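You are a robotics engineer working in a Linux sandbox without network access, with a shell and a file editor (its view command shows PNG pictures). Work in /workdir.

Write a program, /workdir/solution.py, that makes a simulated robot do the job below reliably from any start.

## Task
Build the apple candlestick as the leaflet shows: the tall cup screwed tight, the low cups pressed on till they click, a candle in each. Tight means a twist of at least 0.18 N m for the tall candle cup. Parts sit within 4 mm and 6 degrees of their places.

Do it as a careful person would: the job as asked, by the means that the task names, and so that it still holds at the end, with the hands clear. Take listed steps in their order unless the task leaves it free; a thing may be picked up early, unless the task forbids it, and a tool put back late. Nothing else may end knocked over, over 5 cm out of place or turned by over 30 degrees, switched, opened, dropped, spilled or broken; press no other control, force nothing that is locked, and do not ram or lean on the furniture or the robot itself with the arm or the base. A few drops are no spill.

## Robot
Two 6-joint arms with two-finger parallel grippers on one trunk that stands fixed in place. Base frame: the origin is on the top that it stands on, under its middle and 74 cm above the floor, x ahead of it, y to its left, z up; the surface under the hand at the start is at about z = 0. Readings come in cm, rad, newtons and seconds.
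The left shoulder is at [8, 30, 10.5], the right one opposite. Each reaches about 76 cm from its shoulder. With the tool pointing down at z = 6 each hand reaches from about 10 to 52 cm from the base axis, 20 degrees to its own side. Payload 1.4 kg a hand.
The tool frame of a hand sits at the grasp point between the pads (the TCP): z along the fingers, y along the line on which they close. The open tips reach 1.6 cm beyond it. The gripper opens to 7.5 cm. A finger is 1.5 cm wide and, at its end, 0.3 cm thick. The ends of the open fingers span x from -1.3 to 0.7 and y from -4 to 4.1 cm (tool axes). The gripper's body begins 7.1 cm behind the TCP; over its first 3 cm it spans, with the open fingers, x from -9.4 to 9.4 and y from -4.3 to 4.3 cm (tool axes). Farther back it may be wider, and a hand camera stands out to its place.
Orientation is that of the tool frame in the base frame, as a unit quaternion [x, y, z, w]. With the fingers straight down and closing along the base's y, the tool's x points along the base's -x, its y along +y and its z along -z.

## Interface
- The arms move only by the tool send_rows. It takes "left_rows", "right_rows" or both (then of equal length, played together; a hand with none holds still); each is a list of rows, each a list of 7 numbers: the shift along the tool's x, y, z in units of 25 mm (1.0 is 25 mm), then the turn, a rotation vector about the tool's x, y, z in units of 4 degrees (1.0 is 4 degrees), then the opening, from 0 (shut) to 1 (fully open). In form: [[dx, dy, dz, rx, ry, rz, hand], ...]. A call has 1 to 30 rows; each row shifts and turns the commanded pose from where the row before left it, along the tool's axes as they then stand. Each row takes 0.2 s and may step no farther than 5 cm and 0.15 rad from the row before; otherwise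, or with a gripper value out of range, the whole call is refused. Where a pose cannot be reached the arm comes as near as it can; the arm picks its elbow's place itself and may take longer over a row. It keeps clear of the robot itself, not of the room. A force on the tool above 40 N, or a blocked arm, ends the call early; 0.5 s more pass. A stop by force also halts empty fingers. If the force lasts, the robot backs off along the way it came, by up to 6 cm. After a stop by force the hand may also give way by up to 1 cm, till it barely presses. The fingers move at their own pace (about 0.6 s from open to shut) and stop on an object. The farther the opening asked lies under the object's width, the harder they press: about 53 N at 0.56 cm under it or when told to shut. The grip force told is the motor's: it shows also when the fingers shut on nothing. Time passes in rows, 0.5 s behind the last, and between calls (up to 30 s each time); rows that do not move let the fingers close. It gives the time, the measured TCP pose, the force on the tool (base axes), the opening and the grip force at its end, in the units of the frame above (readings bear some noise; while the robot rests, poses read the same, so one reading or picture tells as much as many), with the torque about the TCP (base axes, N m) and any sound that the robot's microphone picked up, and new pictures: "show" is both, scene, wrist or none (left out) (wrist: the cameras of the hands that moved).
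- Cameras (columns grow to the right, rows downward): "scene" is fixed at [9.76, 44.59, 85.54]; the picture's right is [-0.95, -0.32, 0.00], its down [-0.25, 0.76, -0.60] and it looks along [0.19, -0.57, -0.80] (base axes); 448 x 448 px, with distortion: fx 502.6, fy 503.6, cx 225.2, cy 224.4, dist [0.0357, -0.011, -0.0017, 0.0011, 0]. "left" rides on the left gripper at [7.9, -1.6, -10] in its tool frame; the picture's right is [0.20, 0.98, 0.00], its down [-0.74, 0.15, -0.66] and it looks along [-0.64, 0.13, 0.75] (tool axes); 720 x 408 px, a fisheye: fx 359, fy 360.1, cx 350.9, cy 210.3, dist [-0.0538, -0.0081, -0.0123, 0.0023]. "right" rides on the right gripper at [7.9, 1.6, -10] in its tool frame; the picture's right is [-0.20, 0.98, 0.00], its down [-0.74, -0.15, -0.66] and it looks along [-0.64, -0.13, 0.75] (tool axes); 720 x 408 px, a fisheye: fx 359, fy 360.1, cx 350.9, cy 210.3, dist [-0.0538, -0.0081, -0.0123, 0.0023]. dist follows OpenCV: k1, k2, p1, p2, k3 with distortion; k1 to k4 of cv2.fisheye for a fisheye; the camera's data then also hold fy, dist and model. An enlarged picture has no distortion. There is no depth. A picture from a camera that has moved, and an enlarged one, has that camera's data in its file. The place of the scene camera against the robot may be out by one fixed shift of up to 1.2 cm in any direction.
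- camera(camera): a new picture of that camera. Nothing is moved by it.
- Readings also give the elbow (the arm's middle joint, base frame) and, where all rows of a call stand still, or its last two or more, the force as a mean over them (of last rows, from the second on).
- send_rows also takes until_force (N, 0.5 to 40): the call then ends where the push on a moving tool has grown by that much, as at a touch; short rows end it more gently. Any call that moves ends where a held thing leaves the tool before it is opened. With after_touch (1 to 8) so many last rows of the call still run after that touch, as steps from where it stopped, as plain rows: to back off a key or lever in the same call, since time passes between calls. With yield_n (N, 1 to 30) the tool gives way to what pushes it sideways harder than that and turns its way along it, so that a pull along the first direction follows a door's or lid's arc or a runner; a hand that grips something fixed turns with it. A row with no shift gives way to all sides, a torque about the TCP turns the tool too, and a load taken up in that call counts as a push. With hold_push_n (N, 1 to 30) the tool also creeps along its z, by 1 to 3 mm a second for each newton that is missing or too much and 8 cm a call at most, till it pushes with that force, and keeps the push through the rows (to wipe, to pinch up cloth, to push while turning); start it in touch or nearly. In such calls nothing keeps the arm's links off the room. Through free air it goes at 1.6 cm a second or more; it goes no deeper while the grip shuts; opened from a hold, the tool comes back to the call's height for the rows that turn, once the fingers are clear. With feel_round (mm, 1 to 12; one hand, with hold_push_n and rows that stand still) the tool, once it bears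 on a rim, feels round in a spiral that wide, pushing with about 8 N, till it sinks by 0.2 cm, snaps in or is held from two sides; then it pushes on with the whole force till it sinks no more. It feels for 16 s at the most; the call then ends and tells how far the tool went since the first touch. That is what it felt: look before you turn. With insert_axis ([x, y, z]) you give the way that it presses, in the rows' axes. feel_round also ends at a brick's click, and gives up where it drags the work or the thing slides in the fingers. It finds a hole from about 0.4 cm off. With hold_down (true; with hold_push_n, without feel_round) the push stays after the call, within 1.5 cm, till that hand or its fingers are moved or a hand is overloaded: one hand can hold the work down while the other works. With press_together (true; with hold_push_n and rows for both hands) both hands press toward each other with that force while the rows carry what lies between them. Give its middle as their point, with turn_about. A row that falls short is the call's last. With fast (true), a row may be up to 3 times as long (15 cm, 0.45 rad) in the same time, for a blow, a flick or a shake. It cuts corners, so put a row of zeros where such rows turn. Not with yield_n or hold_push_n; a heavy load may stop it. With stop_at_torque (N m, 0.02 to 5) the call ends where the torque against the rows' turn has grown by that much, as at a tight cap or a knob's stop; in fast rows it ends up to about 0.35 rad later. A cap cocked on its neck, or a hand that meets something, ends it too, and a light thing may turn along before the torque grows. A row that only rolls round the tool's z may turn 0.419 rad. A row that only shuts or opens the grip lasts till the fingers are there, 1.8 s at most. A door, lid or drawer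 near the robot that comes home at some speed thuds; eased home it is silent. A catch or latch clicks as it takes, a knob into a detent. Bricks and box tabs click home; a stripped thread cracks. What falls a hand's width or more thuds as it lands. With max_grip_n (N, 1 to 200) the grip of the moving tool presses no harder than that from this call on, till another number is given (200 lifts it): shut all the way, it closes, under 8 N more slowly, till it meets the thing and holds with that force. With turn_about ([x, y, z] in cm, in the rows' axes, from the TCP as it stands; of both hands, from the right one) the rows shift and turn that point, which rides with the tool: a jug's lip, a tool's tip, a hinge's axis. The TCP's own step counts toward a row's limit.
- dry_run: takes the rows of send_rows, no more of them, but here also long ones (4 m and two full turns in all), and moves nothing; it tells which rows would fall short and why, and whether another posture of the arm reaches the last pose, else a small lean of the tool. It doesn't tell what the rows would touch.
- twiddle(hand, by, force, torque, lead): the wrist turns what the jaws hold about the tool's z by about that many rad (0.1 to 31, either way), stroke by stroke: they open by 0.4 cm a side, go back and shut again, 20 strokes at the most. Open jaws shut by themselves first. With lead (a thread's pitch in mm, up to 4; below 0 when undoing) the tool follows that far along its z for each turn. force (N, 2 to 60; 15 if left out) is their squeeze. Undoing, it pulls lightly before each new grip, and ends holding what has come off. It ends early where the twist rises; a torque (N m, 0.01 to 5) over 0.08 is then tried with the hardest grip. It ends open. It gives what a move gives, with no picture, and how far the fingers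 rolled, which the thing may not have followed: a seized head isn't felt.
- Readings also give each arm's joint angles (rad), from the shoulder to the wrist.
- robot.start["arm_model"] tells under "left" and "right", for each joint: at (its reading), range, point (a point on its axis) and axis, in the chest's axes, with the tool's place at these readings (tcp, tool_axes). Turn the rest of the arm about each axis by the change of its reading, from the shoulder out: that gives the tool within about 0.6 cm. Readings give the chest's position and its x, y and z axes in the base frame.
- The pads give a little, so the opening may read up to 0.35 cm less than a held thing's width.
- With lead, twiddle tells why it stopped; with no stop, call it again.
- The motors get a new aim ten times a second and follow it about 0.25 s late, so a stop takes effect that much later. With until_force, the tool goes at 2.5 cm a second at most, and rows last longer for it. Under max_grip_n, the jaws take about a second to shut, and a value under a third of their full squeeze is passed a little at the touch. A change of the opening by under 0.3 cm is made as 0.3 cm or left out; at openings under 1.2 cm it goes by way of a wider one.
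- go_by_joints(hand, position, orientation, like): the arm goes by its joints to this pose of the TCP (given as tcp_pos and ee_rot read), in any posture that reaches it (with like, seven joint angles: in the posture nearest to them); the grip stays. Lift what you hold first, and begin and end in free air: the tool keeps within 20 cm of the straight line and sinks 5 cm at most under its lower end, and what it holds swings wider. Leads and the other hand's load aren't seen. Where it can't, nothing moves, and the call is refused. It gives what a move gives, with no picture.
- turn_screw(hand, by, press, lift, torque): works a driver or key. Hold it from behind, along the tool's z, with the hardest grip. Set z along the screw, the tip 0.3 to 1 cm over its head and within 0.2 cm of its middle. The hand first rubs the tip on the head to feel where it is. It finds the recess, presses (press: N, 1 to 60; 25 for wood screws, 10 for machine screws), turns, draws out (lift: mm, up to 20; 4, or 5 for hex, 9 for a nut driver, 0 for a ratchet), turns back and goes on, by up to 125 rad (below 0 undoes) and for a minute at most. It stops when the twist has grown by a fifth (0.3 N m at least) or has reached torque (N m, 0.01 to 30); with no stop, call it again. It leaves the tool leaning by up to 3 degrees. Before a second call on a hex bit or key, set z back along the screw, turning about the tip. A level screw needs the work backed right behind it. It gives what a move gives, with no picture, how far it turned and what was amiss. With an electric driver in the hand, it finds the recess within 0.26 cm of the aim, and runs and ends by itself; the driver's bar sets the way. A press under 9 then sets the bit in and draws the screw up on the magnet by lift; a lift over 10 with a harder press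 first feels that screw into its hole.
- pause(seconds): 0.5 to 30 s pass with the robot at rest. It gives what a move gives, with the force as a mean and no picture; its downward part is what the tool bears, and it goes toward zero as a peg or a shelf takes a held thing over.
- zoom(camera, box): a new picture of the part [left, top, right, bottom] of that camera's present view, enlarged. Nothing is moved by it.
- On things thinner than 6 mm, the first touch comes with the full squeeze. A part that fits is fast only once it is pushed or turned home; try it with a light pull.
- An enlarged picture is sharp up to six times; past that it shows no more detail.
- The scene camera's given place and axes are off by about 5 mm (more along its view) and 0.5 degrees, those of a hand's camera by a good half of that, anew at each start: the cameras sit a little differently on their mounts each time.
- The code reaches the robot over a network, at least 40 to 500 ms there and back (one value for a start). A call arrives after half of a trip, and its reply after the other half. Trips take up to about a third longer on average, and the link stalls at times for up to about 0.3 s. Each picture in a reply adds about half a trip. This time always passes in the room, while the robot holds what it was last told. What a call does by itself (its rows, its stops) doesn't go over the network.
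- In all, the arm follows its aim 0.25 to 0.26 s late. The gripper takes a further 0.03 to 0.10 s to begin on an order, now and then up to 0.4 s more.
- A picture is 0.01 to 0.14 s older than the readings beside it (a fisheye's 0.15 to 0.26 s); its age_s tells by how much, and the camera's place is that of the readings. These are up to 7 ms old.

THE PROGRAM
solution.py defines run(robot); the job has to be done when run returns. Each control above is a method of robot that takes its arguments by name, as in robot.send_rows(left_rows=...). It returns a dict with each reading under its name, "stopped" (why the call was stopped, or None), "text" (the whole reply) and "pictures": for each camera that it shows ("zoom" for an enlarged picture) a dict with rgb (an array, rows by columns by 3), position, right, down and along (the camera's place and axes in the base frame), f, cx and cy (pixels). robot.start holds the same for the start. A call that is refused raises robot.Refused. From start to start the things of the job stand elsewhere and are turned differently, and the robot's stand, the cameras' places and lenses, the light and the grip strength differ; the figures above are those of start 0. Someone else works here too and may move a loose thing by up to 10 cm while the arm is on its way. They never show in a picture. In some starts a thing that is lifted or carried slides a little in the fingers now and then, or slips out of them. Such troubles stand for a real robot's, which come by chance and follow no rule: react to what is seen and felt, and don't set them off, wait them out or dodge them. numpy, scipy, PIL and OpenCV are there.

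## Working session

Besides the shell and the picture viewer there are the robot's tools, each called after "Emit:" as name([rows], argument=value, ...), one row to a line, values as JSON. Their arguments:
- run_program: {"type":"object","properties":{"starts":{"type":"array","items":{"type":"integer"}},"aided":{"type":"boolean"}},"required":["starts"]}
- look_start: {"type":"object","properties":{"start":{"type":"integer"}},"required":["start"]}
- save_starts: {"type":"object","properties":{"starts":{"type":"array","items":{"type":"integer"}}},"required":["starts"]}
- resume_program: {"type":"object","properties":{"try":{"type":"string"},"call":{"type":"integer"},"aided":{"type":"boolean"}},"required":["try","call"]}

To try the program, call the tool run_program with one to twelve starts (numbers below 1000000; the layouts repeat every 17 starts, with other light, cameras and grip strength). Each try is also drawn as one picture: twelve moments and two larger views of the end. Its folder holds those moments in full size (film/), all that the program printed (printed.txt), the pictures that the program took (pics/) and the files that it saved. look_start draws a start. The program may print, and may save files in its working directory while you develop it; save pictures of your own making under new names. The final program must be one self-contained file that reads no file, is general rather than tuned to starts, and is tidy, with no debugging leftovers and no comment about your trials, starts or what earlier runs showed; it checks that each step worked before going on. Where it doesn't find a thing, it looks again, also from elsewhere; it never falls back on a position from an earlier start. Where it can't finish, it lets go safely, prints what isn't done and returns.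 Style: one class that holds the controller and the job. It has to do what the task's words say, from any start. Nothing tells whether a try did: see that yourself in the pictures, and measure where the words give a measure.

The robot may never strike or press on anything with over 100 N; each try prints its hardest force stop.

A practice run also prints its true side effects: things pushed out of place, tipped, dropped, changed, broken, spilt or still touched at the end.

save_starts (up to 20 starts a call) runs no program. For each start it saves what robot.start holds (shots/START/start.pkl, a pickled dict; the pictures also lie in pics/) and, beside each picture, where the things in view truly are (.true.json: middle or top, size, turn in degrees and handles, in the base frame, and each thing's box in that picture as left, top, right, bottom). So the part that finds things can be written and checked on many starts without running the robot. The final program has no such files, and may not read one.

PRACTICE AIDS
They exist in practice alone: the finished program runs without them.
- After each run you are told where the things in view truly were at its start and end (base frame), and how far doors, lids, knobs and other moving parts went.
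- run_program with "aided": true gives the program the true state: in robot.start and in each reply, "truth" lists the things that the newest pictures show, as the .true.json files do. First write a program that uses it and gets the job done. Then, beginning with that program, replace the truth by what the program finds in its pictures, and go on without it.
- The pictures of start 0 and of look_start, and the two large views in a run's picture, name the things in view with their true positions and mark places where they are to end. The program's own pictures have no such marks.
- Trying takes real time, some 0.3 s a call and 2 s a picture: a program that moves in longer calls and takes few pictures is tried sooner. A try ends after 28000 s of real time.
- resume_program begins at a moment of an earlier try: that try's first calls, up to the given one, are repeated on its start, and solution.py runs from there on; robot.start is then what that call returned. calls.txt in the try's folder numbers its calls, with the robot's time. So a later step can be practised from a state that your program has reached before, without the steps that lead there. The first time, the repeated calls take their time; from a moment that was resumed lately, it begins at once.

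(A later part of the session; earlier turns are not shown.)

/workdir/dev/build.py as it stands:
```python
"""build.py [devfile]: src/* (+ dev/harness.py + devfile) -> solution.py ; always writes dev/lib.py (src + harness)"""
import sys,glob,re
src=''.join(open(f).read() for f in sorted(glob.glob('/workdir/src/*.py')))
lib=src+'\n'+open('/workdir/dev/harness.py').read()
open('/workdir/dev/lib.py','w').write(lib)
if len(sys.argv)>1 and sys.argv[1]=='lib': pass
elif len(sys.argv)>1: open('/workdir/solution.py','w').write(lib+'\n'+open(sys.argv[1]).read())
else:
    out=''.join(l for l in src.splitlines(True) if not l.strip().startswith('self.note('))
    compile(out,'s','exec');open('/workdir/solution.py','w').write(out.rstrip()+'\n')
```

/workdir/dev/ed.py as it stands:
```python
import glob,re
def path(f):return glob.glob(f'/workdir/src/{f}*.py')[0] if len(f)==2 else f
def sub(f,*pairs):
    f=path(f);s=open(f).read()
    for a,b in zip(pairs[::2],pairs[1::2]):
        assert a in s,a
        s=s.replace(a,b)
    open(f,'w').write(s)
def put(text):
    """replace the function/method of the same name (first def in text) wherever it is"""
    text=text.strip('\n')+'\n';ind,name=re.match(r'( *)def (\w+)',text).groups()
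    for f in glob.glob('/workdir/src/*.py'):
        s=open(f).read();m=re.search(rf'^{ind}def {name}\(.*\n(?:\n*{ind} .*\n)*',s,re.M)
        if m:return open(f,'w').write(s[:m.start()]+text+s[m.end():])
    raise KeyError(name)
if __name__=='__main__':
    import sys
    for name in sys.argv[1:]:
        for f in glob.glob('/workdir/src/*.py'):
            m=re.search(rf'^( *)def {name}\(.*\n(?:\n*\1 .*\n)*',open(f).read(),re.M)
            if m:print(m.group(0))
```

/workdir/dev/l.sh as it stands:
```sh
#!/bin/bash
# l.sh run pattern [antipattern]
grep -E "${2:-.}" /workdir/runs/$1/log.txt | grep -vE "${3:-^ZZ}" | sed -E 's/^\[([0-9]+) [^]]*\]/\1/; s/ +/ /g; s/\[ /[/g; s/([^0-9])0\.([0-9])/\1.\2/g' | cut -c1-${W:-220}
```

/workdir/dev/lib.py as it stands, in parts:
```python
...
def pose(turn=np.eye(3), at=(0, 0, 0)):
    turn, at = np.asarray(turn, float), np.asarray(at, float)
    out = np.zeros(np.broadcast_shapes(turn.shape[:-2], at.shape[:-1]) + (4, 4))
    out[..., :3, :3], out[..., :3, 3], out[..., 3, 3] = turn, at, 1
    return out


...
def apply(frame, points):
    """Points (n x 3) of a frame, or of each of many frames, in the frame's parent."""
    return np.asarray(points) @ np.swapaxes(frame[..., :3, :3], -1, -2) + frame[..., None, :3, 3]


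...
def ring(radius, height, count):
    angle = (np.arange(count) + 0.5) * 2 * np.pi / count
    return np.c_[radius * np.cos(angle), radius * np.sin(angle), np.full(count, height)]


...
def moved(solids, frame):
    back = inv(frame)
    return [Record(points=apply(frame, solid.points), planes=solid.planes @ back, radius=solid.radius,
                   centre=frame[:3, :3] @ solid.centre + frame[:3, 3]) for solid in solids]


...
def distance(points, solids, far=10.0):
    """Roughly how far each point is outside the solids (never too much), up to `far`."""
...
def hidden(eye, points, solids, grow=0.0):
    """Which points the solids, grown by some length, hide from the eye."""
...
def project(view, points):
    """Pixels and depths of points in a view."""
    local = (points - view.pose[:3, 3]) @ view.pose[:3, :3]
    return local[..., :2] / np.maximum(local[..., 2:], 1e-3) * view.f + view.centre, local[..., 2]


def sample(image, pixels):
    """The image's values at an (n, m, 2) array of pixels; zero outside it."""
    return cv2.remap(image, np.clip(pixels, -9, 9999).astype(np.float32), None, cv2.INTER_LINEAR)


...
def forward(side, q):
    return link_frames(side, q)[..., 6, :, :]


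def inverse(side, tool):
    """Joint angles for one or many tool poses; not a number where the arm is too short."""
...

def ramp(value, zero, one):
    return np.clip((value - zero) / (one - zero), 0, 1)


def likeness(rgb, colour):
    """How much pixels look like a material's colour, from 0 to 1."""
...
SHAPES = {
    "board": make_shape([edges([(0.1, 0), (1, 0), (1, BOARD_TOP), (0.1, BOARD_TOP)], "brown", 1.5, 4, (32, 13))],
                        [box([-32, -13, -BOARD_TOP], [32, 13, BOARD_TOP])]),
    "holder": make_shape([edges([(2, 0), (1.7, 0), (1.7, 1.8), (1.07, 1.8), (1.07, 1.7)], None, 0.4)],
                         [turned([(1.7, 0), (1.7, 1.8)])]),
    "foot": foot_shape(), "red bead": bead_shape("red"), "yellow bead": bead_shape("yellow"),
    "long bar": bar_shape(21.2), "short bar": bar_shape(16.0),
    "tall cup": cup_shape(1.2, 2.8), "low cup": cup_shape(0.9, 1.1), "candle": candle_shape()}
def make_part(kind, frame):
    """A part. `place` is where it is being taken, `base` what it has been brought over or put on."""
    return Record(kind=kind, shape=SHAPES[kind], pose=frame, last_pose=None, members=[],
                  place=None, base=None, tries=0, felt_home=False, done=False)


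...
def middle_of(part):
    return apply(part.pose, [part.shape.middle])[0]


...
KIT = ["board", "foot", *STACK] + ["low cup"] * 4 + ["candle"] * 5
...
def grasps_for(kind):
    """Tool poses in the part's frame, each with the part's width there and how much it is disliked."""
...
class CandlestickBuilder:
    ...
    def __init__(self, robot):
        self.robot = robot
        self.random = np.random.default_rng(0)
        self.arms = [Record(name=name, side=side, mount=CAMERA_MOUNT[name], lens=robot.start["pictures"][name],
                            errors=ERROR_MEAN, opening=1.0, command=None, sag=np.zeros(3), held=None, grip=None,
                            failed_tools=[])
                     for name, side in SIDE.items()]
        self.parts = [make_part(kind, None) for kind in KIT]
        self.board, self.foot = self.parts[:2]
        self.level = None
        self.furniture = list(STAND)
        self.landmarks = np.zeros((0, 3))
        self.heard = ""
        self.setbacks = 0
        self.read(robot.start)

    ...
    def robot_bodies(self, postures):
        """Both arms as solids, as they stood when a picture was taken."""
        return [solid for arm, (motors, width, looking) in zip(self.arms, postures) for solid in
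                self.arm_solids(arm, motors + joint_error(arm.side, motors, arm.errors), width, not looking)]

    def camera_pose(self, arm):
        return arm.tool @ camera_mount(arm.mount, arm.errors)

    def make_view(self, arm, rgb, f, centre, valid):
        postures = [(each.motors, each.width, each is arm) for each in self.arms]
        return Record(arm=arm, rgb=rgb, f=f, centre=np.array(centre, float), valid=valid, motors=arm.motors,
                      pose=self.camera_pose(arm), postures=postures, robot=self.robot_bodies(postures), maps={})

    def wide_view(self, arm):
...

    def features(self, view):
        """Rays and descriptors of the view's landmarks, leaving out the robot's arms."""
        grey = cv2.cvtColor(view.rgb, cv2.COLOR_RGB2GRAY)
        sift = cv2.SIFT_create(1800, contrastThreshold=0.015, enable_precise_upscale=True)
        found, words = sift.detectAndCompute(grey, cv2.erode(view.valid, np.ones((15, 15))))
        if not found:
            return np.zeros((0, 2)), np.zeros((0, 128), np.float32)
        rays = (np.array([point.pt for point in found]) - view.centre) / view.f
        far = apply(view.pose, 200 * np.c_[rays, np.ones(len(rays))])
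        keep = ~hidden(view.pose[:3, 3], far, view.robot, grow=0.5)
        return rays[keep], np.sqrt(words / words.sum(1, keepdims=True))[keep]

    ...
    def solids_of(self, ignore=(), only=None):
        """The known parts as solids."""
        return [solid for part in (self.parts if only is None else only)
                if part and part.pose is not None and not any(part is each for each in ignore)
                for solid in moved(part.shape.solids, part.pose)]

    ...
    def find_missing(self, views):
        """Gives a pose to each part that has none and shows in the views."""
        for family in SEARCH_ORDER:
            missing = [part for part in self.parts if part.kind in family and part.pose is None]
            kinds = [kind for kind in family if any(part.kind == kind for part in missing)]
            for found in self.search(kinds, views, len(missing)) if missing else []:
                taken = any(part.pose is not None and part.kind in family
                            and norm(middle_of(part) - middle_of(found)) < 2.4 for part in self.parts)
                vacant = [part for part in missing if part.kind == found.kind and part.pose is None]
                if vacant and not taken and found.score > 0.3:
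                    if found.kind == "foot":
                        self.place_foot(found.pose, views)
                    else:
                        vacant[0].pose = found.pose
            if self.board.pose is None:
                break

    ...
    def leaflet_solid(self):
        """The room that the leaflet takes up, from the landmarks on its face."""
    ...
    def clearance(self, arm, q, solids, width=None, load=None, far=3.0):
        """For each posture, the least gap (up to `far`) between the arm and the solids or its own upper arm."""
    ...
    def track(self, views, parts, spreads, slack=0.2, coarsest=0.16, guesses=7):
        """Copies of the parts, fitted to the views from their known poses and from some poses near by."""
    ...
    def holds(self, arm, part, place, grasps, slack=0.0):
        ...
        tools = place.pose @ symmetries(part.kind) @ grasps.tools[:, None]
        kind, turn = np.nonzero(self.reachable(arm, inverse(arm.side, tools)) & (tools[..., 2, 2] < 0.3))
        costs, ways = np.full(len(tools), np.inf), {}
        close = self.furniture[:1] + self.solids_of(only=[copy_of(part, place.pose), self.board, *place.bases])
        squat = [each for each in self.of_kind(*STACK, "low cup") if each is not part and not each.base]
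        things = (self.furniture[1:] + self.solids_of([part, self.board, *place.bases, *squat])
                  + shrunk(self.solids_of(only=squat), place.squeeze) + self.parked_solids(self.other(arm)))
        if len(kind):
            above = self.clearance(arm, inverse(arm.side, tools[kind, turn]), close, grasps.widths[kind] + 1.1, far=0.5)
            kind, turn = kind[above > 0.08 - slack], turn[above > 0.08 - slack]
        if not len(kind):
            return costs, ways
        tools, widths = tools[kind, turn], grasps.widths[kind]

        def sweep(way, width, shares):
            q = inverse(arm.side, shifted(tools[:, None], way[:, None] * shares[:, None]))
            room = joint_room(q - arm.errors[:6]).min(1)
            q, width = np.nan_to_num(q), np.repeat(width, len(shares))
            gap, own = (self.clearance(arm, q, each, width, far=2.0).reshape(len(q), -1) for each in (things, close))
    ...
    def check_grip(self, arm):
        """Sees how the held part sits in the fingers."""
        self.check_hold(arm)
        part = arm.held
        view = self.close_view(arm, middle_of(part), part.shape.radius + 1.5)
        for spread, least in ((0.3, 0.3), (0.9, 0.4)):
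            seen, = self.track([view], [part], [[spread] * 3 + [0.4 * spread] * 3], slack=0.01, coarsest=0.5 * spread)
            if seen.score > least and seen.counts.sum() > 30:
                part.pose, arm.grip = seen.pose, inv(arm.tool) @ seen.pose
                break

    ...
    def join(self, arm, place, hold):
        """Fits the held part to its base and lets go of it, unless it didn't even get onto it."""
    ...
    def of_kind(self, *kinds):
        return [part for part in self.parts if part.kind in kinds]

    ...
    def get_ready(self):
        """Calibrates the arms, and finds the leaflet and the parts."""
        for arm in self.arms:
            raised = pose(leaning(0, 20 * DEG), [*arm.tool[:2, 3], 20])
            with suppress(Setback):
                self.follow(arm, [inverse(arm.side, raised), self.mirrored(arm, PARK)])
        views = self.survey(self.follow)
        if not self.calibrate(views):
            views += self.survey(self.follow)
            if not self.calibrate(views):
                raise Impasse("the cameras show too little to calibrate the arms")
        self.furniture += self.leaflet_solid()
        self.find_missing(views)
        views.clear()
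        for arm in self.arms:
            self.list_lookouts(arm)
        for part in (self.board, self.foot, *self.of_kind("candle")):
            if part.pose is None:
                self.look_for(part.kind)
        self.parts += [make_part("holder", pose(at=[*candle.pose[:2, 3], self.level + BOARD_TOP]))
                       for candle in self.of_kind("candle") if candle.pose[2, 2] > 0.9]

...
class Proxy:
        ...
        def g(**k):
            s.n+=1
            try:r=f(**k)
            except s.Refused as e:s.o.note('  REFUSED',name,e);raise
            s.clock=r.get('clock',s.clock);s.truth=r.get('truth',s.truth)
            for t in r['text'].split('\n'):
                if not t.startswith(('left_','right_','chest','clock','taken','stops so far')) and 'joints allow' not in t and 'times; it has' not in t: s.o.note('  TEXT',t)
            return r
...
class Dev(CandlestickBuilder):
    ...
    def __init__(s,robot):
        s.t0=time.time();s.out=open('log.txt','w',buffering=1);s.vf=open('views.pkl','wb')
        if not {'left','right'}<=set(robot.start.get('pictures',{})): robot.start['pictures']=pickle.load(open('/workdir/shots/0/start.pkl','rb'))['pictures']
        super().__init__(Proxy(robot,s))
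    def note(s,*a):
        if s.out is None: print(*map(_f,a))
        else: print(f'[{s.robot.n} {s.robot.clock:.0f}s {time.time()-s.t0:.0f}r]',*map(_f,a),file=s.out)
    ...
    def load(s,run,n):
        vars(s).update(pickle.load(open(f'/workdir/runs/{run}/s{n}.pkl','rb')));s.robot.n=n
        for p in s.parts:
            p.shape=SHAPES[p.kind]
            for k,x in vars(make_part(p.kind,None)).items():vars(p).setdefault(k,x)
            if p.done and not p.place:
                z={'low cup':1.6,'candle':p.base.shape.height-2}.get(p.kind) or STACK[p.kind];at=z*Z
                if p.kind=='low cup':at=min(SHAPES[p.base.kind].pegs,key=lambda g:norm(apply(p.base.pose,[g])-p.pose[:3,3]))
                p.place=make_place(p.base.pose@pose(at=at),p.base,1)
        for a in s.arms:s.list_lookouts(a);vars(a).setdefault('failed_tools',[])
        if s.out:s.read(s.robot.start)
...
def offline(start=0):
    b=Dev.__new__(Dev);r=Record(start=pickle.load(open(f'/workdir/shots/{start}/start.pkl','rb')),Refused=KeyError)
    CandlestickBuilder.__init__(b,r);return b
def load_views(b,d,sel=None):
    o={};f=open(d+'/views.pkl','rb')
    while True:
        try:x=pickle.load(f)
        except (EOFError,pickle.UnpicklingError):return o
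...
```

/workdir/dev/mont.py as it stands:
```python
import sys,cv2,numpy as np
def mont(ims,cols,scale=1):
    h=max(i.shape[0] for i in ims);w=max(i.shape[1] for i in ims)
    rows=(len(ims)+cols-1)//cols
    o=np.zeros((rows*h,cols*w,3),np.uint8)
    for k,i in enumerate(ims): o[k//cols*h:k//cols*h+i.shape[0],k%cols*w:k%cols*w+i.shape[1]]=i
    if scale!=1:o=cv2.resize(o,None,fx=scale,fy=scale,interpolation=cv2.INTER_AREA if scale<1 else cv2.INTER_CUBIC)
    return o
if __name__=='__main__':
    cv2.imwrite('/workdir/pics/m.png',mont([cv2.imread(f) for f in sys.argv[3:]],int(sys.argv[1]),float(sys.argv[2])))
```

```bash
cd /workdir && cat dev/v.py; ls runs/030_start39/v1[2-4]*.jpg | tr '\n' ' ' | sed 's/runs.030_start39.//g'; W=200 dev/l.sh 030_start50 "." "settle|track" | awk '/TESTDROP candle/{f=1} f' | head -90 | cut -c1-130 | grep -vE "^[0-9]+ $" | head -70
```

```text
"""v.py run cols scale n..: montage of saved overlays"""
import sys,glob,cv2;sys.path.insert(0,'/workdir/dev')
from mont import mont
d=glob.glob(f'/workdir/runs/{sys.argv[1]}*')[0] if '_' not in sys.argv[1] else '/workdir/runs/'+sys.argv[1]
F=sorted(glob.glob(d+'/v*.jpg'),key=lambda f:int(f.split('/v')[-1][:-4]))
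def ok(n):return len(sys.argv)<5 or any(int(a.split('-')[0])<=n<=int(a.split('-')[-1]) for a in sys.argv[4:])
cv2.imwrite('/workdir/pics/m.png',mont([cv2.imread(f) for f in F if ok(int(f.split('/v')[-1][:-4]))],int(sys.argv[2]),float(sys.argv[3])))
v1253.jpg v1255.jpg v1260.jpg v1265.jpg v1268.jpg v1269.jpg v127.jpg v1273.jpg v1274.jpg v1293.jpg v1296.jpg v130.jpg v1301.jpg v134.jpg v136.jpg v1389.jpg v1391.jpg v1396.jpg v1398.jpg v1400.jpg v1402.jpg v1404.jpg v1406.jpg v1408.jpg v141.jpg v1410.jpg v147.jpg v1493.jpg 1120 TESTDROP candle [37.14 -18.18 12.26]
1122 raise test drop
1122 SETBACK test drop 
1123 raise the candle isn't where it was
1123 SETBACK the candle isn't where it was 
1136 search ((candle [39.44 -15.62 3.29] .77) (candle [39.83 -14.74 3.04] .82) (candle [40.81 -12.63 2.53] .53))
1136 plan candle right cost 1.67 from [42.5 -15.68 6.28] lean 48.00 to [37.1 9.74 10.76] 3.20 2.00
1143 gripped 1.89 2.00
1155 seen [-.54 -.6 1.28] [-2.94 4.36 .49]
1162 seen [-.22 .08 .81] [-.56 .23 .36]
1169 seen [-.16 -.05 .17] [-.89 .29 -.21]
1176 seen [.16 .27 1.02] [.13 -.06 -.05]
1177 touch [-.09 -0. -.74] [1.5 1.9 .4]
1178 bear 2 0 [0. -.1 -1.54] [-1.21 .45 -.07] [1.6 2.3 1.1]
1179 bear 2 0 [-.16 -.09 -1.92] [-.67 .28 .23] [1.2 1.3 3. ]
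1180 bear 0 .00 [.01 -.05 -1.86] [-.27 -.01 .07] [1.1 1.7 .7]
1192 confirm candle .71 .70 [.05 -.01 .04] [-.36 .17 -1.9 ]
1192 next
1192 SAVED candle
1192 plan candle right cost 1.37 from [36.57 -12.88 6.34] lean 48.00 to [35.17 -7.75 10.9 ] 3.20 2.00
1202 gripped 1.89 2.00
1214 seen [-.07 -.24 1.66] [-4.24 2.03 5.84]
1221 seen [-0. -.13 .17] [-1.41 .17 -0. ]
1222 touch [.03 -.02 -.07] [.9 -.3 .5]
1223 touch [-.1 -0. -.18] [1. .3 -.3]
1224 bear 2 0 [.04 -.13 -.5 ] [-.79 .12 -.22] [2. 1.5 .6]
1225 bear 2 0 [-.01 -.13 -.76] [-.78 .33 .32] [1.2 .4 .4]
1226 bear 2 0 [-.1 -.1 -.97] [-.7 .24 -.04] [1.1 1.2 .9]
1227 bear 2 0 [-.02 -.16 -1.08] [-.73 .2 -.18] [1.1 .3 1.2]
1228 bear 3 .12 [0. -.17 -1.77] [-1.43 .33 .05] [1.2 1.9 .3]
1229 bear 0 .00 [-.07 -.1 -1.69] [-.48 -.08 -.08] [.7 1.4 .4]
1241 confirm candle .71 .69 [.01 -.03 .05] [.21 .07 -1.08]
1241 next
1241 SAVED candle
1241 plan candle right cost 12.46 from [39.83 -14.74 3.04] lean 102.00 to [30.04 1.74 17.13] 3.20 2.00
1248 gripped 1.85 2.00
1261 seen [-.41 .01 1.02] [2.07 -.73 -.87]
1266 seen [-.11 -.08 .4 ] [.26 -.88 -.08]
1267 touch [-.02 .03 -.11] [-1.4 -.3 .3]
1268 bear 2 0 [-.01 -.12 -.26] [.15 -.47 -.05] [.3 -.3 2.2]
1269 bear 3 .12 [.07 -.06 -.31] [.19 -.1 .16] [-.3 -1. 3.8]
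1270 bear 4 .22 [.13 -.12 -.4 ] [0. -.26 .07] [-1. -.9 3. ]
1271 bear 6 .15 [.09 -.15 -.55] [.12 -.23 .16] [-1.1 -2.2 6.2]
1272 bear 5 .30 [.11 -.09 -.5 ] [.02 .23 .38] [-2.1 -2.5 4.9]
1273 bear 0 .00 [.02 .04 -.17] [.01 .81 -.14] [-1. -1.8 .9]
1276 seen [.16 -0. .35] [-.07 -.44 -.08]
1279 seen [.11 .07 .43] [.42 -.76 -.15]
1280 touch [-.03 .06 -.14] [-.2 .7 -.2]
1281 bear 2 0 [-.01 -.13 -.26] [.04 -.37 .13] [-.1 .9 2.5]
1282 bear 3 .12 [.1 .02 -.4 ] [.16 -.28 .05] [-.7 -2.6 2.6]
1283 bear 4 .22 [.13 -.04 -.44] [.08 .29 .16] [-2.1 -1.8 4.8]
1284 bear 6 .15 [.17 -.04 -.57] [-.14 -.15 .09] [-2.1 -2.3 5.3]
1285 bear 5 .30 [.13 -.01 -.49] [-.06 .39 .01] [-2.3 -2.4 4.7]
1286 bear 0 .00 [.05 .1 -.17] [.08 1.07 -.23] [-.1 -.5 .6]
1289 seen [.08 .01 .38] [.03 -.44 .2 ]
1290 touch [.01 .05 -.18] [.6 -.2 1.2]
1291 bear 2 0 [.05 .08 -.3 ] [.01 -.03 -.23] [-1. -.7 3.1]
1292 bear 3 .12 [.13 .08 -.4 ] [.17 .06 -.16] [-.9 -2.2 3.1]
1293 bear 4 .22 [.1 .04 -.46] [.12 .13 -.39] [-1.4 -2.3 2.7]
1294 bear 6 .15 [.14 0. -.61] [-.18 -.18 .04] [-1.2 -2.2 4.7]
1295 bear 5 .30 [.11 .02 -.54] [-.38 .27 -.15] [-.9 -1.8 4.6]
1296 bear 0 .00 [.07 .15 -.2 ] [.05 .66 -.51] [-.3 -1. .3]
1299 raise the candle didn't get onto its place
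1299 SETBACK the candle didn't get onto its place 
1311 seen [-.1 .11 1.24] [-.36 -.26 -.45]
1314 seen [.02 -.04 .42] [-.71 -.36 .24]
1315 touch [.08 .07 -.16] [-.6 .1 .6]
1316 bear 2 0 [.1 .08 -.25] [-.19 -.42 .03] [-.1 -.6 3.1]
1317 bear 3 .12 [.12 -.04 -.34] [-.28 -.02 .07] [.2 -1.2 3.1]
1318 bear 4 .22 [.11 -.11 -.43] [-.36 -.16 .22] [-.3 -.9 2.9]
```

```bash
cd /workdir; python3 dev/v.py 030_start39 4 0.5 1253 1301 1389 1391 1396 1493 1566 1653 && cp pics/m.png pics/m39.png; python3 dev/v.py 030_start50 4 0.5 1244-1266 1276 && cp pics/m.png pics/m50.png;  W=130 dev/l.sh 030_start50 "plan|raise|set down|search|SAVED" | awk '$1>1240'
```

```text
1241 SAVED candle
1241 plan candle right cost 12.46 from [39.83 -14.74 3.04] lean 102.00 to [30.04 1.74 17.13] 3.20 2.00
1299 raise the candle didn't get onto its place
1347 raise the candle didn't get onto its place
1402 raise the candle didn't get onto its place
1410 set down [-.02 -.14 .13] [-1.9 -.5 2.7]
1425 search ((candle [27.88 13.67 2.38] .91) (candle [26.26 12.13 2.6 ] .53) (candle [27.88 13.68 2.36] .91))
1425 plan candle left cost 4.39 from [27.88 13.67 2.38] lean 90.00 to [30.05 1.76 17.27] 3.20 2.00
1480 SAVED candle
```

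View /workdir/pics/m39.png

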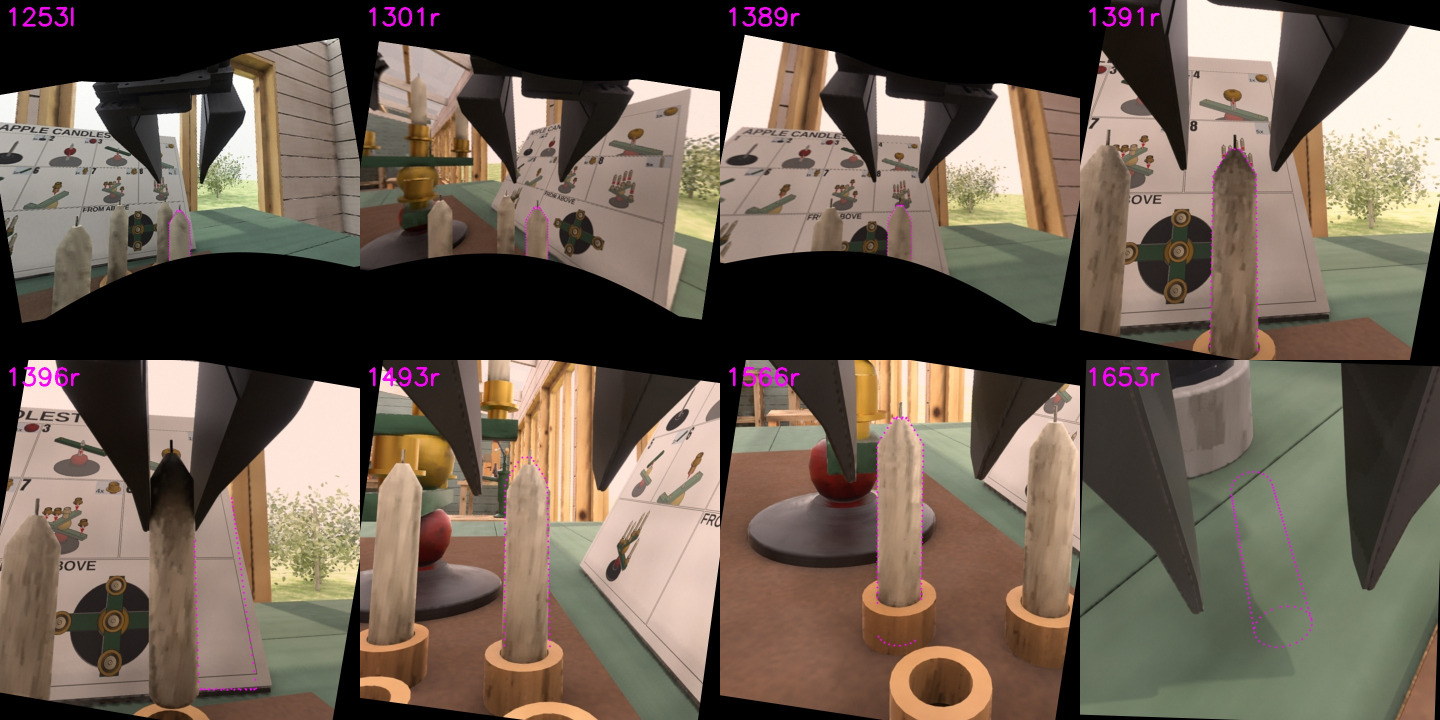

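View /workdir/pics/m50.png

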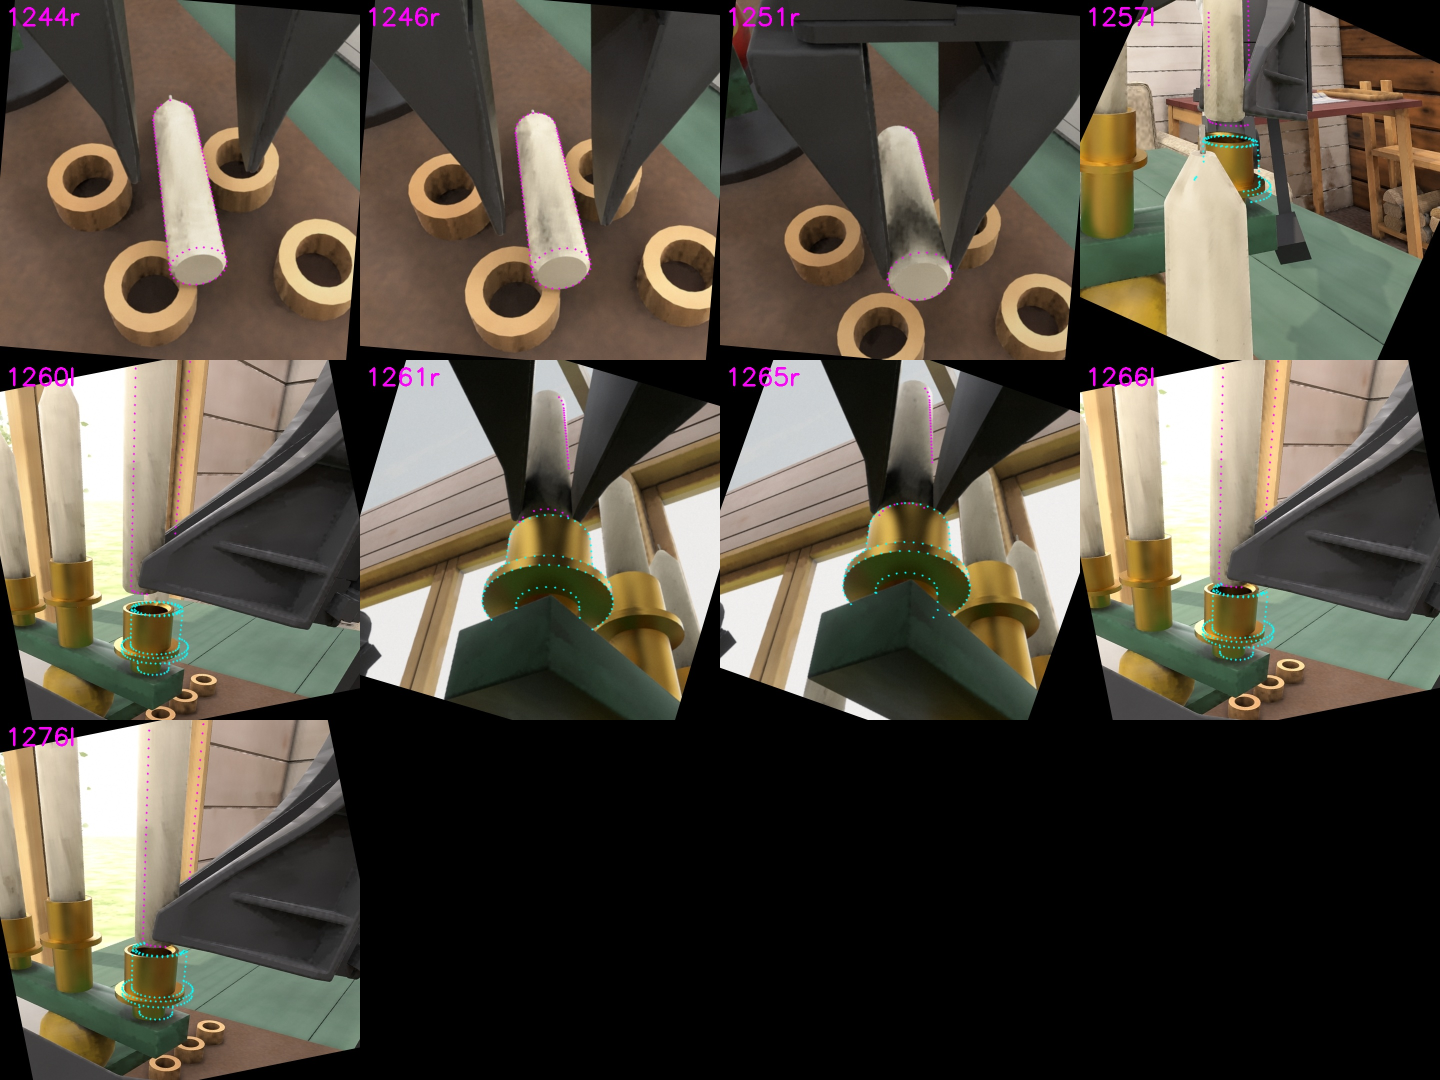

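```bash
cd /workdir
export OMP_NUM_THREADS=1 OPENBLAS_NUM_THREADS=1; ls -la runs/0{22,25,28,30}*/views.pkl | wc -l; cat > dev/col.py <<'EOF'
"""collects per run/camera: mean colour of survey views, finger colour, and pixel colours of parts"""
import sys,glob;sys.path.insert(0,'/workdir/dev')
from lib import *
b=offline(0);out={}
for d in sorted(glob.glob('/workdir/runs/0[23][0258]_start*'))[int(sys.argv[1])::2]:
    if not os.path.exists(d+'/views.pkl') or int(d.split('/')[-1][:3])<22:continue
    f=open(d+'/views.pkl','rb');R={}
    while True:
        try:x=pickle.load(f)
        except Exception:break
        v=Record(**x);r=R.setdefault(v.hand,{})
        if v.n<=58:
            rgb=cv2.imdecode(v.jpg,1)[:,:,::-1];val=cv2.imdecode(v.vpng,0)
            r.setdefault('survey',[]).append(rgb[::12,::12][val[::12,::12]>0]);continue
        if v.n%2:continue
        rgb=cv2.imdecode(v.jpg,1)[:,:,::-1].copy();val=cv2.imdecode(v.vpng,0);robot=b.robot_bodies(v.postures);eye=v.pose[:3,3]
        S=[moved(SHAPES[k].solids,p) for k,p in v.parts]
        for i,(k,p) in enumerate(v.parts):
            sh=SHAPES[k]
            if k in('holder','board'):continue
            loc={'candle':np.outer([3,4,5,6,7,8],Z),'foot':ring(5,1.4,8)}.get(k,np.outer([-.4,-.3,.3,.4],X)*2*sh.radius+.8*Z if 'bar' in k else sh.middle+ring(.6,0,5))
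            P=apply(p,loc);px,dep=project(v,P)
            ok=(sample(val,px[None])[0]>0)&(dep>3)&(dep<28)
            if not ok.any():continue
            ok&=~hidden(eye,P,robot+[s for j,ss in enumerate(S) if j!=i and v.parts[j][0]!='board' for s in ss],0.6 if k=='candle' else 0)
            r.setdefault(k,[]).append(sample(cv2.blur(rgb,(3,3)),px[None])[0][ok])
    out[d.split('/')[-1]]={h:{k:np.vstack(a) for k,a in r.items()} for h,r in R.items()}
pickle.dump(out,open(f'/workdir/dev/col{sys.argv[1]}.pkl','wb'))
EOF
time (python3 dev/col.py 0 & python3 dev/col.py 1; wait)
cat > dev/col2.py <<'EOF'
import sys;sys.path.insert(0,'/workdir/dev')
from lib import *
D={**pickle.load(open('/workdir/dev/col0.pkl','rb')),**pickle.load(open('/workdir/dev/col1.pkl','rb'))}
def rat(a):a=a.astype(float)+4;return np.median(a[:,1]/a[:,0]),np.median(a[:,2]/a[:,1])
if __name__=='__main__':
  for d in sorted(D):
    s=d[4:].replace('start','')
    for h in('left','right'):
        r=D[d].get(h,{})
        if 'survey' not in r or 'candle' not in r:continue
        s+=' | sv %.2f %.2f wax %.2f %.2f L'%(*rat(r['survey']),*rat(r['candle']))+' '.join('%2d'%(99*likeness(r[k],SHAPES[k].colour).mean()) if len(r.get(k,[])) else '--' for k in('candle','low cup','red bead','yellow bead','long bar','foot'))
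    print(s.replace(' 0.',' .'))
EOF
python3 dev/col2.py
```

```text
32
17 | sv 1.00 .86 wax .96 .86 L99 -- 79 84 71 91
19 | sv 1.00 .86 wax .93 .85 L97 98 81 99 79 91 | sv 1.00 .90 wax .94 .87 L97 95 93 92 82 74
20 | sv 1.00 .85 wax .94 .84 L97 98 45 98 74 98 | sv 1.00 .86 wax .93 .84 L98 97 99 78 69 80
22 | sv 1.00 .88 wax .95 .87 L99 64 63 99 78 29 | sv 1.00 .87 wax .94 .85 L99 98 75 99 -- 91
23 | sv 1.01 .89 wax .95 .87 L99 99 87 98 86 98 | sv 1.01 .87 wax .95 .85 L99 98 84 97 89 77
24
26 | sv 1.00 .88 wax .94 .88 L99 95 80 97 47 87 | sv 1.00 .87 wax .93 .83 L98 98 99 87 76 79
27 | sv 1.00 .88 wax .94 .86 L95 95 74 92 50 82 | sv .98 .87 wax .91 .84 L98 94 74 92 34 72
17 | sv 1.00 .86 wax .94 .85 L98 97 61 99 43 97
22 | sv 1.00 .88 wax .95 .87 L97 95 68 89 83 98 | sv 1.00 .87 wax .94 .86 L98 96 99 87 75 83
23 | sv 1.01 .89 wax .96 .90 L99 99 99 99 77 97 | sv 1.01 .87 wax .94 .85 L99 97 86 99 90 97
24 | sv .98 .87 wax .91 .86 L94 87 11 79 80 96 | sv .95 .87 wax .88 .84 L85 90 99 98 53 65
27 | sv 1.00 .88 wax .95 .87 L95 98 94 98 92 98 | sv .98 .87 wax .91 .84 L96 94 80 94 69 86
28 | sv 1.00 .87 wax .94 .85 L98 94 60 95 91 99 | sv 1.00 .86 wax .93 .84 L98 97 99 90 65 89
30 | sv 1.00 .86 wax .93 .84 L98 98 61 87 72 88 | sv .98 .84 wax .90 .82 L94 97 90 99 60 71
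33 | sv .98 .88 wax 1.01 .88 L14 26 57 68 32 57 | sv 1.05 .90 wax 1.04 .87 L14 15 75 42 51 66
35 | sv 1.00 .87 wax .92 .85 L99 99 78 87 63 93 | sv 1.00 .87 wax .92 .84 L98 98 91 98 74 73
36 | sv 1.00 .85 wax .94 .84 L97 98 64 96 74 92 | sv .97 .85 wax .91 .84 L98 98 99 99 74 97
38 | sv .98 .84 wax .92 .83 L98 98 68 87 63 95 | sv 1.01 .87 wax .95 .84 L98 97 99 99 85 83
42 | sv 1.02 .88 wax .97 .86 L99 94 78 99 77 98 | sv 1.01 .88 wax .95 .85 L98 97 99 98 87 90
43 | sv 1.00 .87 wax .95 .87 L98 92 58 96 81 98 | sv 1.04 .89 wax .97 .86 L97 97 99 80 91 83
46 | sv 1.01 .88 wax .96 .87 L96 95 84 95 78 94 | sv .99 .88 wax .92 .84 L96 95 99 98 61 88
48 | sv .99 .86 wax .93 .84 L96 94 91 96 93 97 | sv 1.00 .86 wax .94 .84 L97 96 95 88 72 91
49 | sv 1.01 .89 wax .97 .88 L98 97 97 96 77 98 | sv .98 .86 wax .92 .83 L98 98 89 99 77 97
39 | sv 1.00 .88 wax .95 .86 L98 95 75 87 78 87 | sv .90 .84 wax .85 .84 L17 91 93 94 16 43
40 | sv 1.00 .87 wax .94 .87 L98 98 90 98 88 98 | sv .97 .84 wax .90 .82 L95 98 92 98 66 87
45 | sv .97 .83 wax .90 .81 L91 97 71 99 67 96 | sv 1.00 .87 wax .94 .85 L94 97 99 87 78 71
50 | sv .99 .87 wax .93 .86 L95 96 97 98 93 99 | sv 1.00 .86 wax .94 .85 L98 85 88 96 61 92
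51 | sv 1.03 .89 wax .97 .87 L99 92 75 79 80 99 | sv 1.00 .89 wax .95 .87 L99 98 49 89 84 95
53 | sv 1.01 .87 wax .96 .86 L97 98 82 89 68 94 | sv .98 .87 wax .91 .85 L96 97 88 98 64 79
63 | sv 1.00 .87 wax .94 .86 L97 97 82 99 72 86 | sv .93 .83 wax .88 .81 L83 96 85 95 44 81
65 | sv 1.00 .88 wax .94 .86 L96 87 99 75 77 96 | sv 1.00 .88 wax .94 .87 L98 97 99 98 76 82
real	0m41.305s
user	1m13.446s
sys	0m3.544s
```

```bash
cd /workdir; cat > /tmp/c3.py <<'EOF'
import sys;sys.path.insert(0,'/workdir/dev')
from col2 import *
rows=[]
for d in sorted(D):
    if '33' in d:continue
    for h in('left','right'):
        r=D[d].get(h,{})
        if 'survey' not in r or 'candle' not in r:continue
        a=r['survey'].astype(float)+4;q=np.log(a[:,[0,2]]/a[:,1:2]);m=np.median(q,0)
        m2=np.array([0,-.1])
        for _ in range(8):m2=np.median(q[(norm(q-m2,axis=1)<.12)&(a[:,1]>60)&(a.max(1)<245)],0)
        c=r['candle'].astype(float)+4;w=np.median(np.log(c[:,[0,2]]/c[:,1:2]),0)
        rows.append([*w,*(w-m),*(w-m2),*m2,*m,np.median(a[:,1]),np.percentile(c[:,0],10)])
rows=np.array(rows);np.set_printoptions(precision=3)
print(rows.mean(0));print(rows.std(0));print(rows.min(0));print(rows.max(0))
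EOF
python3 /tmp/c3.py
```

```text
[  0.069  -0.161   0.063  -0.02    0.046  -0.115   0.023  -0.046   0.005  -0.141 126.741 134.453]
[ 0.025  0.02   0.01   0.011  0.029  0.019  0.026  0.024  0.022  0.017  6.895 20.452]
[  0.027  -0.207   0.036  -0.047   0.017  -0.136  -0.092  -0.186  -0.039  -0.187 111.     97.1  ]
[  0.168  -0.105   0.085   0.011   0.26    0.007   0.083  -0.018   0.11   -0.11  148.    224.   ]
```

Emit:
save_starts(starts=[100,101,102,103,104,105,106,107,108,109,110,111,112,113,114,115,116,117,118,119])

```text
shots/100: start.pkl, pics/000_scene.true.json, pics/000_right.true.json, pics/000_left.true.json
shots/101: start.pkl, pics/000_scene.true.json, pics/000_right.true.json, pics/000_left.true.json
shots/102: start.pkl, pics/000_scene.true.json, pics/000_right.true.json, pics/000_left.true.json
shots/103: start.pkl, pics/000_scene.true.json, pics/000_right.true.json, pics/000_left.true.json
shots/104: start.pkl, pics/000_scene.true.json, pics/000_right.true.json, pics/000_left.true.json
shots/105: start.pkl, pics/000_scene.true.json, pics/000_right.true.json, pics/000_left.true.json
shots/106: start.pkl, pics/000_scene.true.json, pics/000_right.true.json, pics/000_left.true.json
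shots/107: start.pkl, pics/000_scene.true.json, pics/000_right.true.json, pics/000_left.true.json
shots/108: start.pkl, pics/000_scene.true.json, pics/000_right.true.json, pics/000_left.true.json
shots/109: start.pkl, pics/000_scene.true.json, pics/000_right.true.json, pics/000_left.true.json
shots/110: start.pkl, pics/000_scene.true.json, pics/000_right.true.json, pics/000_left.true.json
shots/111: start.pkl, pics/000_scene.true.json, pics/000_right.true.json, pics/000_left.true.json
shots/112: start.pkl, pics/000_scene.true.json, pics/000_right.true.json, pics/000_left.true.json
shots/113: start.pkl, pics/000_scene.true.json, pics/000_right.true.json, pics/000_left.true.json
shots/114: start.pkl, pics/000_scene.true.json, pics/000_right.true.json, pics/000_left.true.json
shots/115: start.pkl, pics/000_scene.true.json, pics/000_right.true.json, pics/000_left.true.json
shots/116: start.pkl, pics/000_scene.true.json, pics/000_right.true.json, pics/000_left.true.json
shots/117: start.pkl, pics/000_scene.true.json, pics/000_right.true.json, pics/000_left.true.json
shots/118: start.pkl, pics/000_scene.true.json, pics/000_right.true.json, pics/000_left.true.json
shots/119: start.pkl, pics/000_scene.true.json, pics/000_right.true.json, pics/000_left.true.json
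```

```bash
cd /workdir && cat > dev/cams.py <<'EOF'
import sys,glob;sys.path.insert(0,'/workdir/dev')
from lib import *
from mont import mont
b=offline(0);R=[];I=[]
for d in sorted(glob.glob('/workdir/shots/*'),key=lambda d:int(d.split('/')[-1])):
    s=pickle.load(open(d+'/start.pkl','rb'))
    for h in('left','right'):
        a=s['pictures'][h]['rgb'];f=a.astype(np.float32)+4;g=f[...,1]
        bl=cv2.blur(f,(9,9));tab=(bl[...,0]/bl[...,1]<.9)&(bl[...,2]/bl[...,1]<.95)
        q=np.median(np.log(f[tab][:,[0,2]]/f[tab][:,1:2]),0)
        noise=np.median(abs(g-cv2.blur(g,(3,3))))
        gr=np.hypot(*np.gradient(g));g2=np.hypot(*np.gradient(cv2.GaussianBlur(g,(0,0),2)))
        R.append([int(d.split('/')[-1]),h=='right',*q,np.median(g[tab]),noise,np.percentile(gr,99.7)/np.percentile(g2,99.7)]);I.append(a[:,:,::-1].copy())
R=np.array(R);sel=[]
for k,n in enumerate(['red','blue','bright','noise','sharp'],2):
    o=np.argsort(R[:,k]);print(n,'med %.2f'%np.median(R[:,k]),*['%d%s:%.2f'%(R[i,0],'lr'[int(R[i,1])],R[i,k]) for i in [*o[:4],*o[-4:]]]);sel+=[(o[0],n+'-'),(o[-1],n+'+')]
for i,n in sel:cv2.putText(I[i],'%d%s %s'%(R[i,0],'lr'[int(R[i,1])],n),(10,50),0,1.5,(255,0,255),3)
cv2.imwrite('/workdir/pics/m.png',mont([I[i] for i,_ in sel],4,.5))
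EOF
python3 dev/cams.py
```

```text
red med -0.20 119l:-0.26 2l:-0.25 9l:-0.24 112l:-0.24 15l:-0.16 105l:-0.15 113l:-0.14 109l:-0.13
blue med -0.16 109l:-0.22 15l:-0.21 116r:-0.20 105l:-0.19 112r:-0.11 119l:-0.11 1l:-0.07 103r:-0.06
bright med 126.00 5r:99.00 11r:99.00 4r:103.00 106r:105.00 1l:147.00 4l:149.00 102r:151.00 118l:153.00
noise med 0.89 2l:0.44 100l:0.44 7l:0.56 0r:0.56 10l:1.44 10r:1.44 106l:1.44 107l:1.44
sharp med 2.19 5l:1.62 112l:1.66 4r:1.70 102l:1.70 8r:2.89 114r:3.01 16r:3.04 0r:3.13
```

View /workdir/pics/m.png

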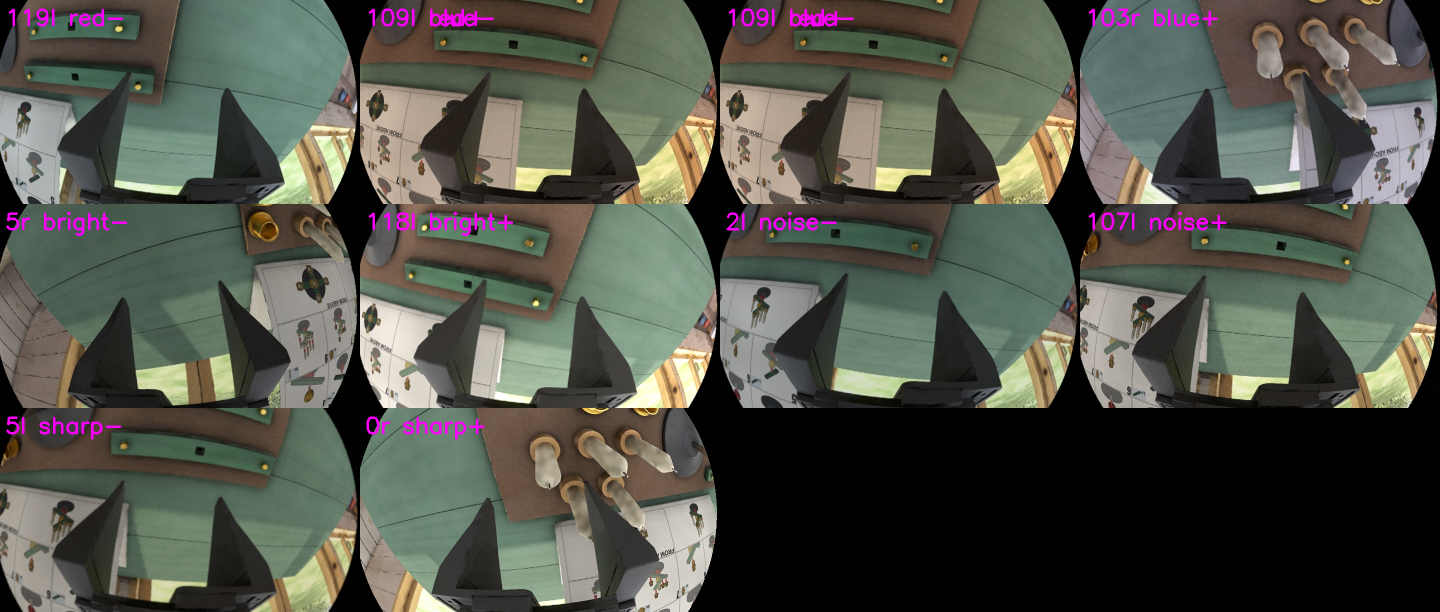

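```bash
cd /workdir && cp -r src src_030 && cat > /tmp/t2.py <<'EOF'
import sys,re;sys.path.insert(0,'dev')
from ed import *
sub('20','''def ramp(value, zero, one):''','''# The proportions of red, green and blue to which each camera's median colour is balanced.
DAYLIGHT = np.array([1, 1, 0.87])


def ramp(value, zero, one):''')
sub('40','''failed_tools=[])''','''failed_tools=[], tones=np.arange(256, dtype=np.uint8))''',
'''        return Record(arm=arm, rgb=rgb, f=f, centre=np.array(centre, float), valid=valid, motors=arm.motors,
                      pose=self.camera_pose(arm), postures=postures, robot=self.robot_bodies(postures), maps={})
''','''        return Record(arm=arm, rgb=cv2.LUT(rgb, arm.tones), f=f, centre=np.array(centre, float), valid=valid,
                      motors=arm.motors, pose=self.camera_pose(arm), postures=postures,
                      robot=self.robot_bodies(postures), maps={})
''')
sub('50','''    def features(self, view):''','''    def balance_colours(self, views):
        """Takes each camera's colour cast out of these views and of all later ones. White stays white."""
        for arm in self.arms:
            own = [view for view in views if view.arm is arm]
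            pixels = np.vstack([view.rgb[::12, ::12][view.valid[::12, ::12] > 0] for view in own]) + 4.0
            gains = np.clip(DAYLIGHT / np.median(pixels / pixels[:, 1:2], axis=0), 0.8, 1.2)
            curves = [np.interp(range(256), [0, 200, 255], [0, 200 * gain, 255]) for gain in gains]
            arm.tones = np.dstack(curves).round().astype(np.uint8)
            self.note("gains", gains)
            for view in own:
                view.rgb = cv2.LUT(view.rgb, arm.tones)

    def features(self, view):''')
sub('80','''        self.furniture += self.leaflet_solid()
''','''        self.balance_colours(views)
        self.furniture += self.leaflet_solid()
''')
sub('70','''            if seen.score > least and seen.counts.sum() > 30:
''','''            gripped = distance(apply(arm.tool, [0.7 * Z]), self.solids_of(only=[seen]))[0] < 0.4
            if gripped and seen.score > least and seen.counts.sum() > 30:
''')
sub('55','''                taken = any(part.pose is not None and part.kind in family
                            and norm(middle_of(part) - middle_of(found)) < 2.4 for part in self.parts)
''','''                taken = distance(middle_of(found)[None], self.solids_of(only=self.of_kind(*family)))[0] < 0.8
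''')
sub('65','''            above = self.clearance(arm, inverse(arm.side, tools[kind, turn]), close, grasps.widths[kind] + 1.1, far=0.5)
            kind, turn = kind[above > 0.08 - slack], turn[above > 0.08 - slack]
''','''            q, widths = inverse(arm.side, tools[kind, turn]), grasps.widths[kind]
            fits = ((self.clearance(arm, q, close, widths + 1.1, far=0.5) > 0.08 - slack)
                    & (self.clearance(arm, q, self.solids_of(only=[place.base]), widths, far=0.5) > -0.1 - slack))
            kind, turn = kind[fits], turn[fits]
''')
sub('/workdir/dev/harness.py',"vars(a).setdefault('failed_tools',[])","vars(a).setdefault('failed_tools',[]);vars(a).setdefault('tones',np.arange(256,dtype=np.uint8))")
EOF
python3 /tmp/t2.py && python3 dev/build.py lib; export OMP_NUM_THREADS=1 OPENBLAS_NUM_THREADS=1; cat > /tmp/chk.py <<'EOF'
import sys;sys.path.insert(0,'/workdir/dev')
from lib import *
for k in KIT[2:9]+['candle']:
    g=grasps_for(k);print(k,'pad distance max',distance(apply(g.tools,[0.7*Z])[:,0],SHAPES[k].solids).max().round(2),end='; ')
print()
b=offline(5);b.load('030_start39',58)
V=load_views(b,'/workdir/runs/030_start39',set(range(59))|{1301,1389,1391,1396,1493,1566})
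b.balance_colours(list(V.values()))
sv=[V[n] for n in sorted(V) if n<=58]
b.parts=b.parts[:16]
for q in b.parts:q.pose=None
b.note=lambda *a:print(' '.join(f'{k[:5]}:{s:.2f}' for k,_,s in a[1])) if a[0]=='search' else 0
b.find_missing(sv);print([q.pose is not None for q in b.parts])
for n in (1301,1389,1391,1396,1493,1566):
    v=V[n];b.parts=[make_part(k,p) for k,p in v.parts];tip=forward(v.arm.side,v.motors)[:3,3]
    p=min(b.of_kind('candle'),key=lambda p:norm(middle_of(p)-tip))
    s,=b.track([v],[p],[[.6,.6,.2]+[.02]*3],slack=.01,coarsest=.24);print(n,round(s.score,2),middle_of(s)-middle_of(p))
EOF
python3 /tmp/chk.py 2>&1 | cut -c1-300; W=2000 dev/l.sh 030_start39 "^\[58 .*search" | sed -E 's/\[[^]]*\]//g'
```

```text
red bead pad distance max -1.4; long bar pad distance max -0.14; yellow bead pad distance max -1.4; short bar pad distance max -0.14; tall cup pad distance max -0.0; low cup pad distance max -0.0; low cup pad distance max -0.0; candle pad distance max -0.58; 
Traceback (most recent call last):
  File "/tmp/chk.py", line 6, in <module>
    b=offline(5);b.load('030_start39',58)
                 ~~~~~~^^^^^^^^^^^^^^^^^^
  File "/workdir/dev/lib.py", line 2167, in load
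    vars(s).update(pickle.load(open(f'/workdir/runs/{run}/s{n}.pkl','rb')));s.robot.n=n
                               ~~~~^^^^^^^^^^^^^^^^^^^^^^^^^^^^^^^^^^^^^^
FileNotFoundError: [Errno 2] No such file or directory: '/workdir/runs/030_start39/s58.pkl'
58 search ((board  .65) (board  .44) (board  .49))
58 search ((foot  .55) (foot  .58) (foot  .30))
58 search ((candle  .00) (candle  .00) (candle  .39) (candle  .01) (candle  .00) (candle  .18) (candle  .45))
58 search ((red bead  .70) (red bead  .64) (red bead  .34))
58 search ((low cup  .58) (tall cup  .56) (tall cup  .57) (low cup  .55) (low cup  .61) (yellow bead  .77) (yellow bead  .74) (yellow bead  .71))
58 search ((long bar  .53) (long bar  .03) (long bar  .28))
58 search ((short bar  .52) (short bar  .25) (short bar  .26))
```

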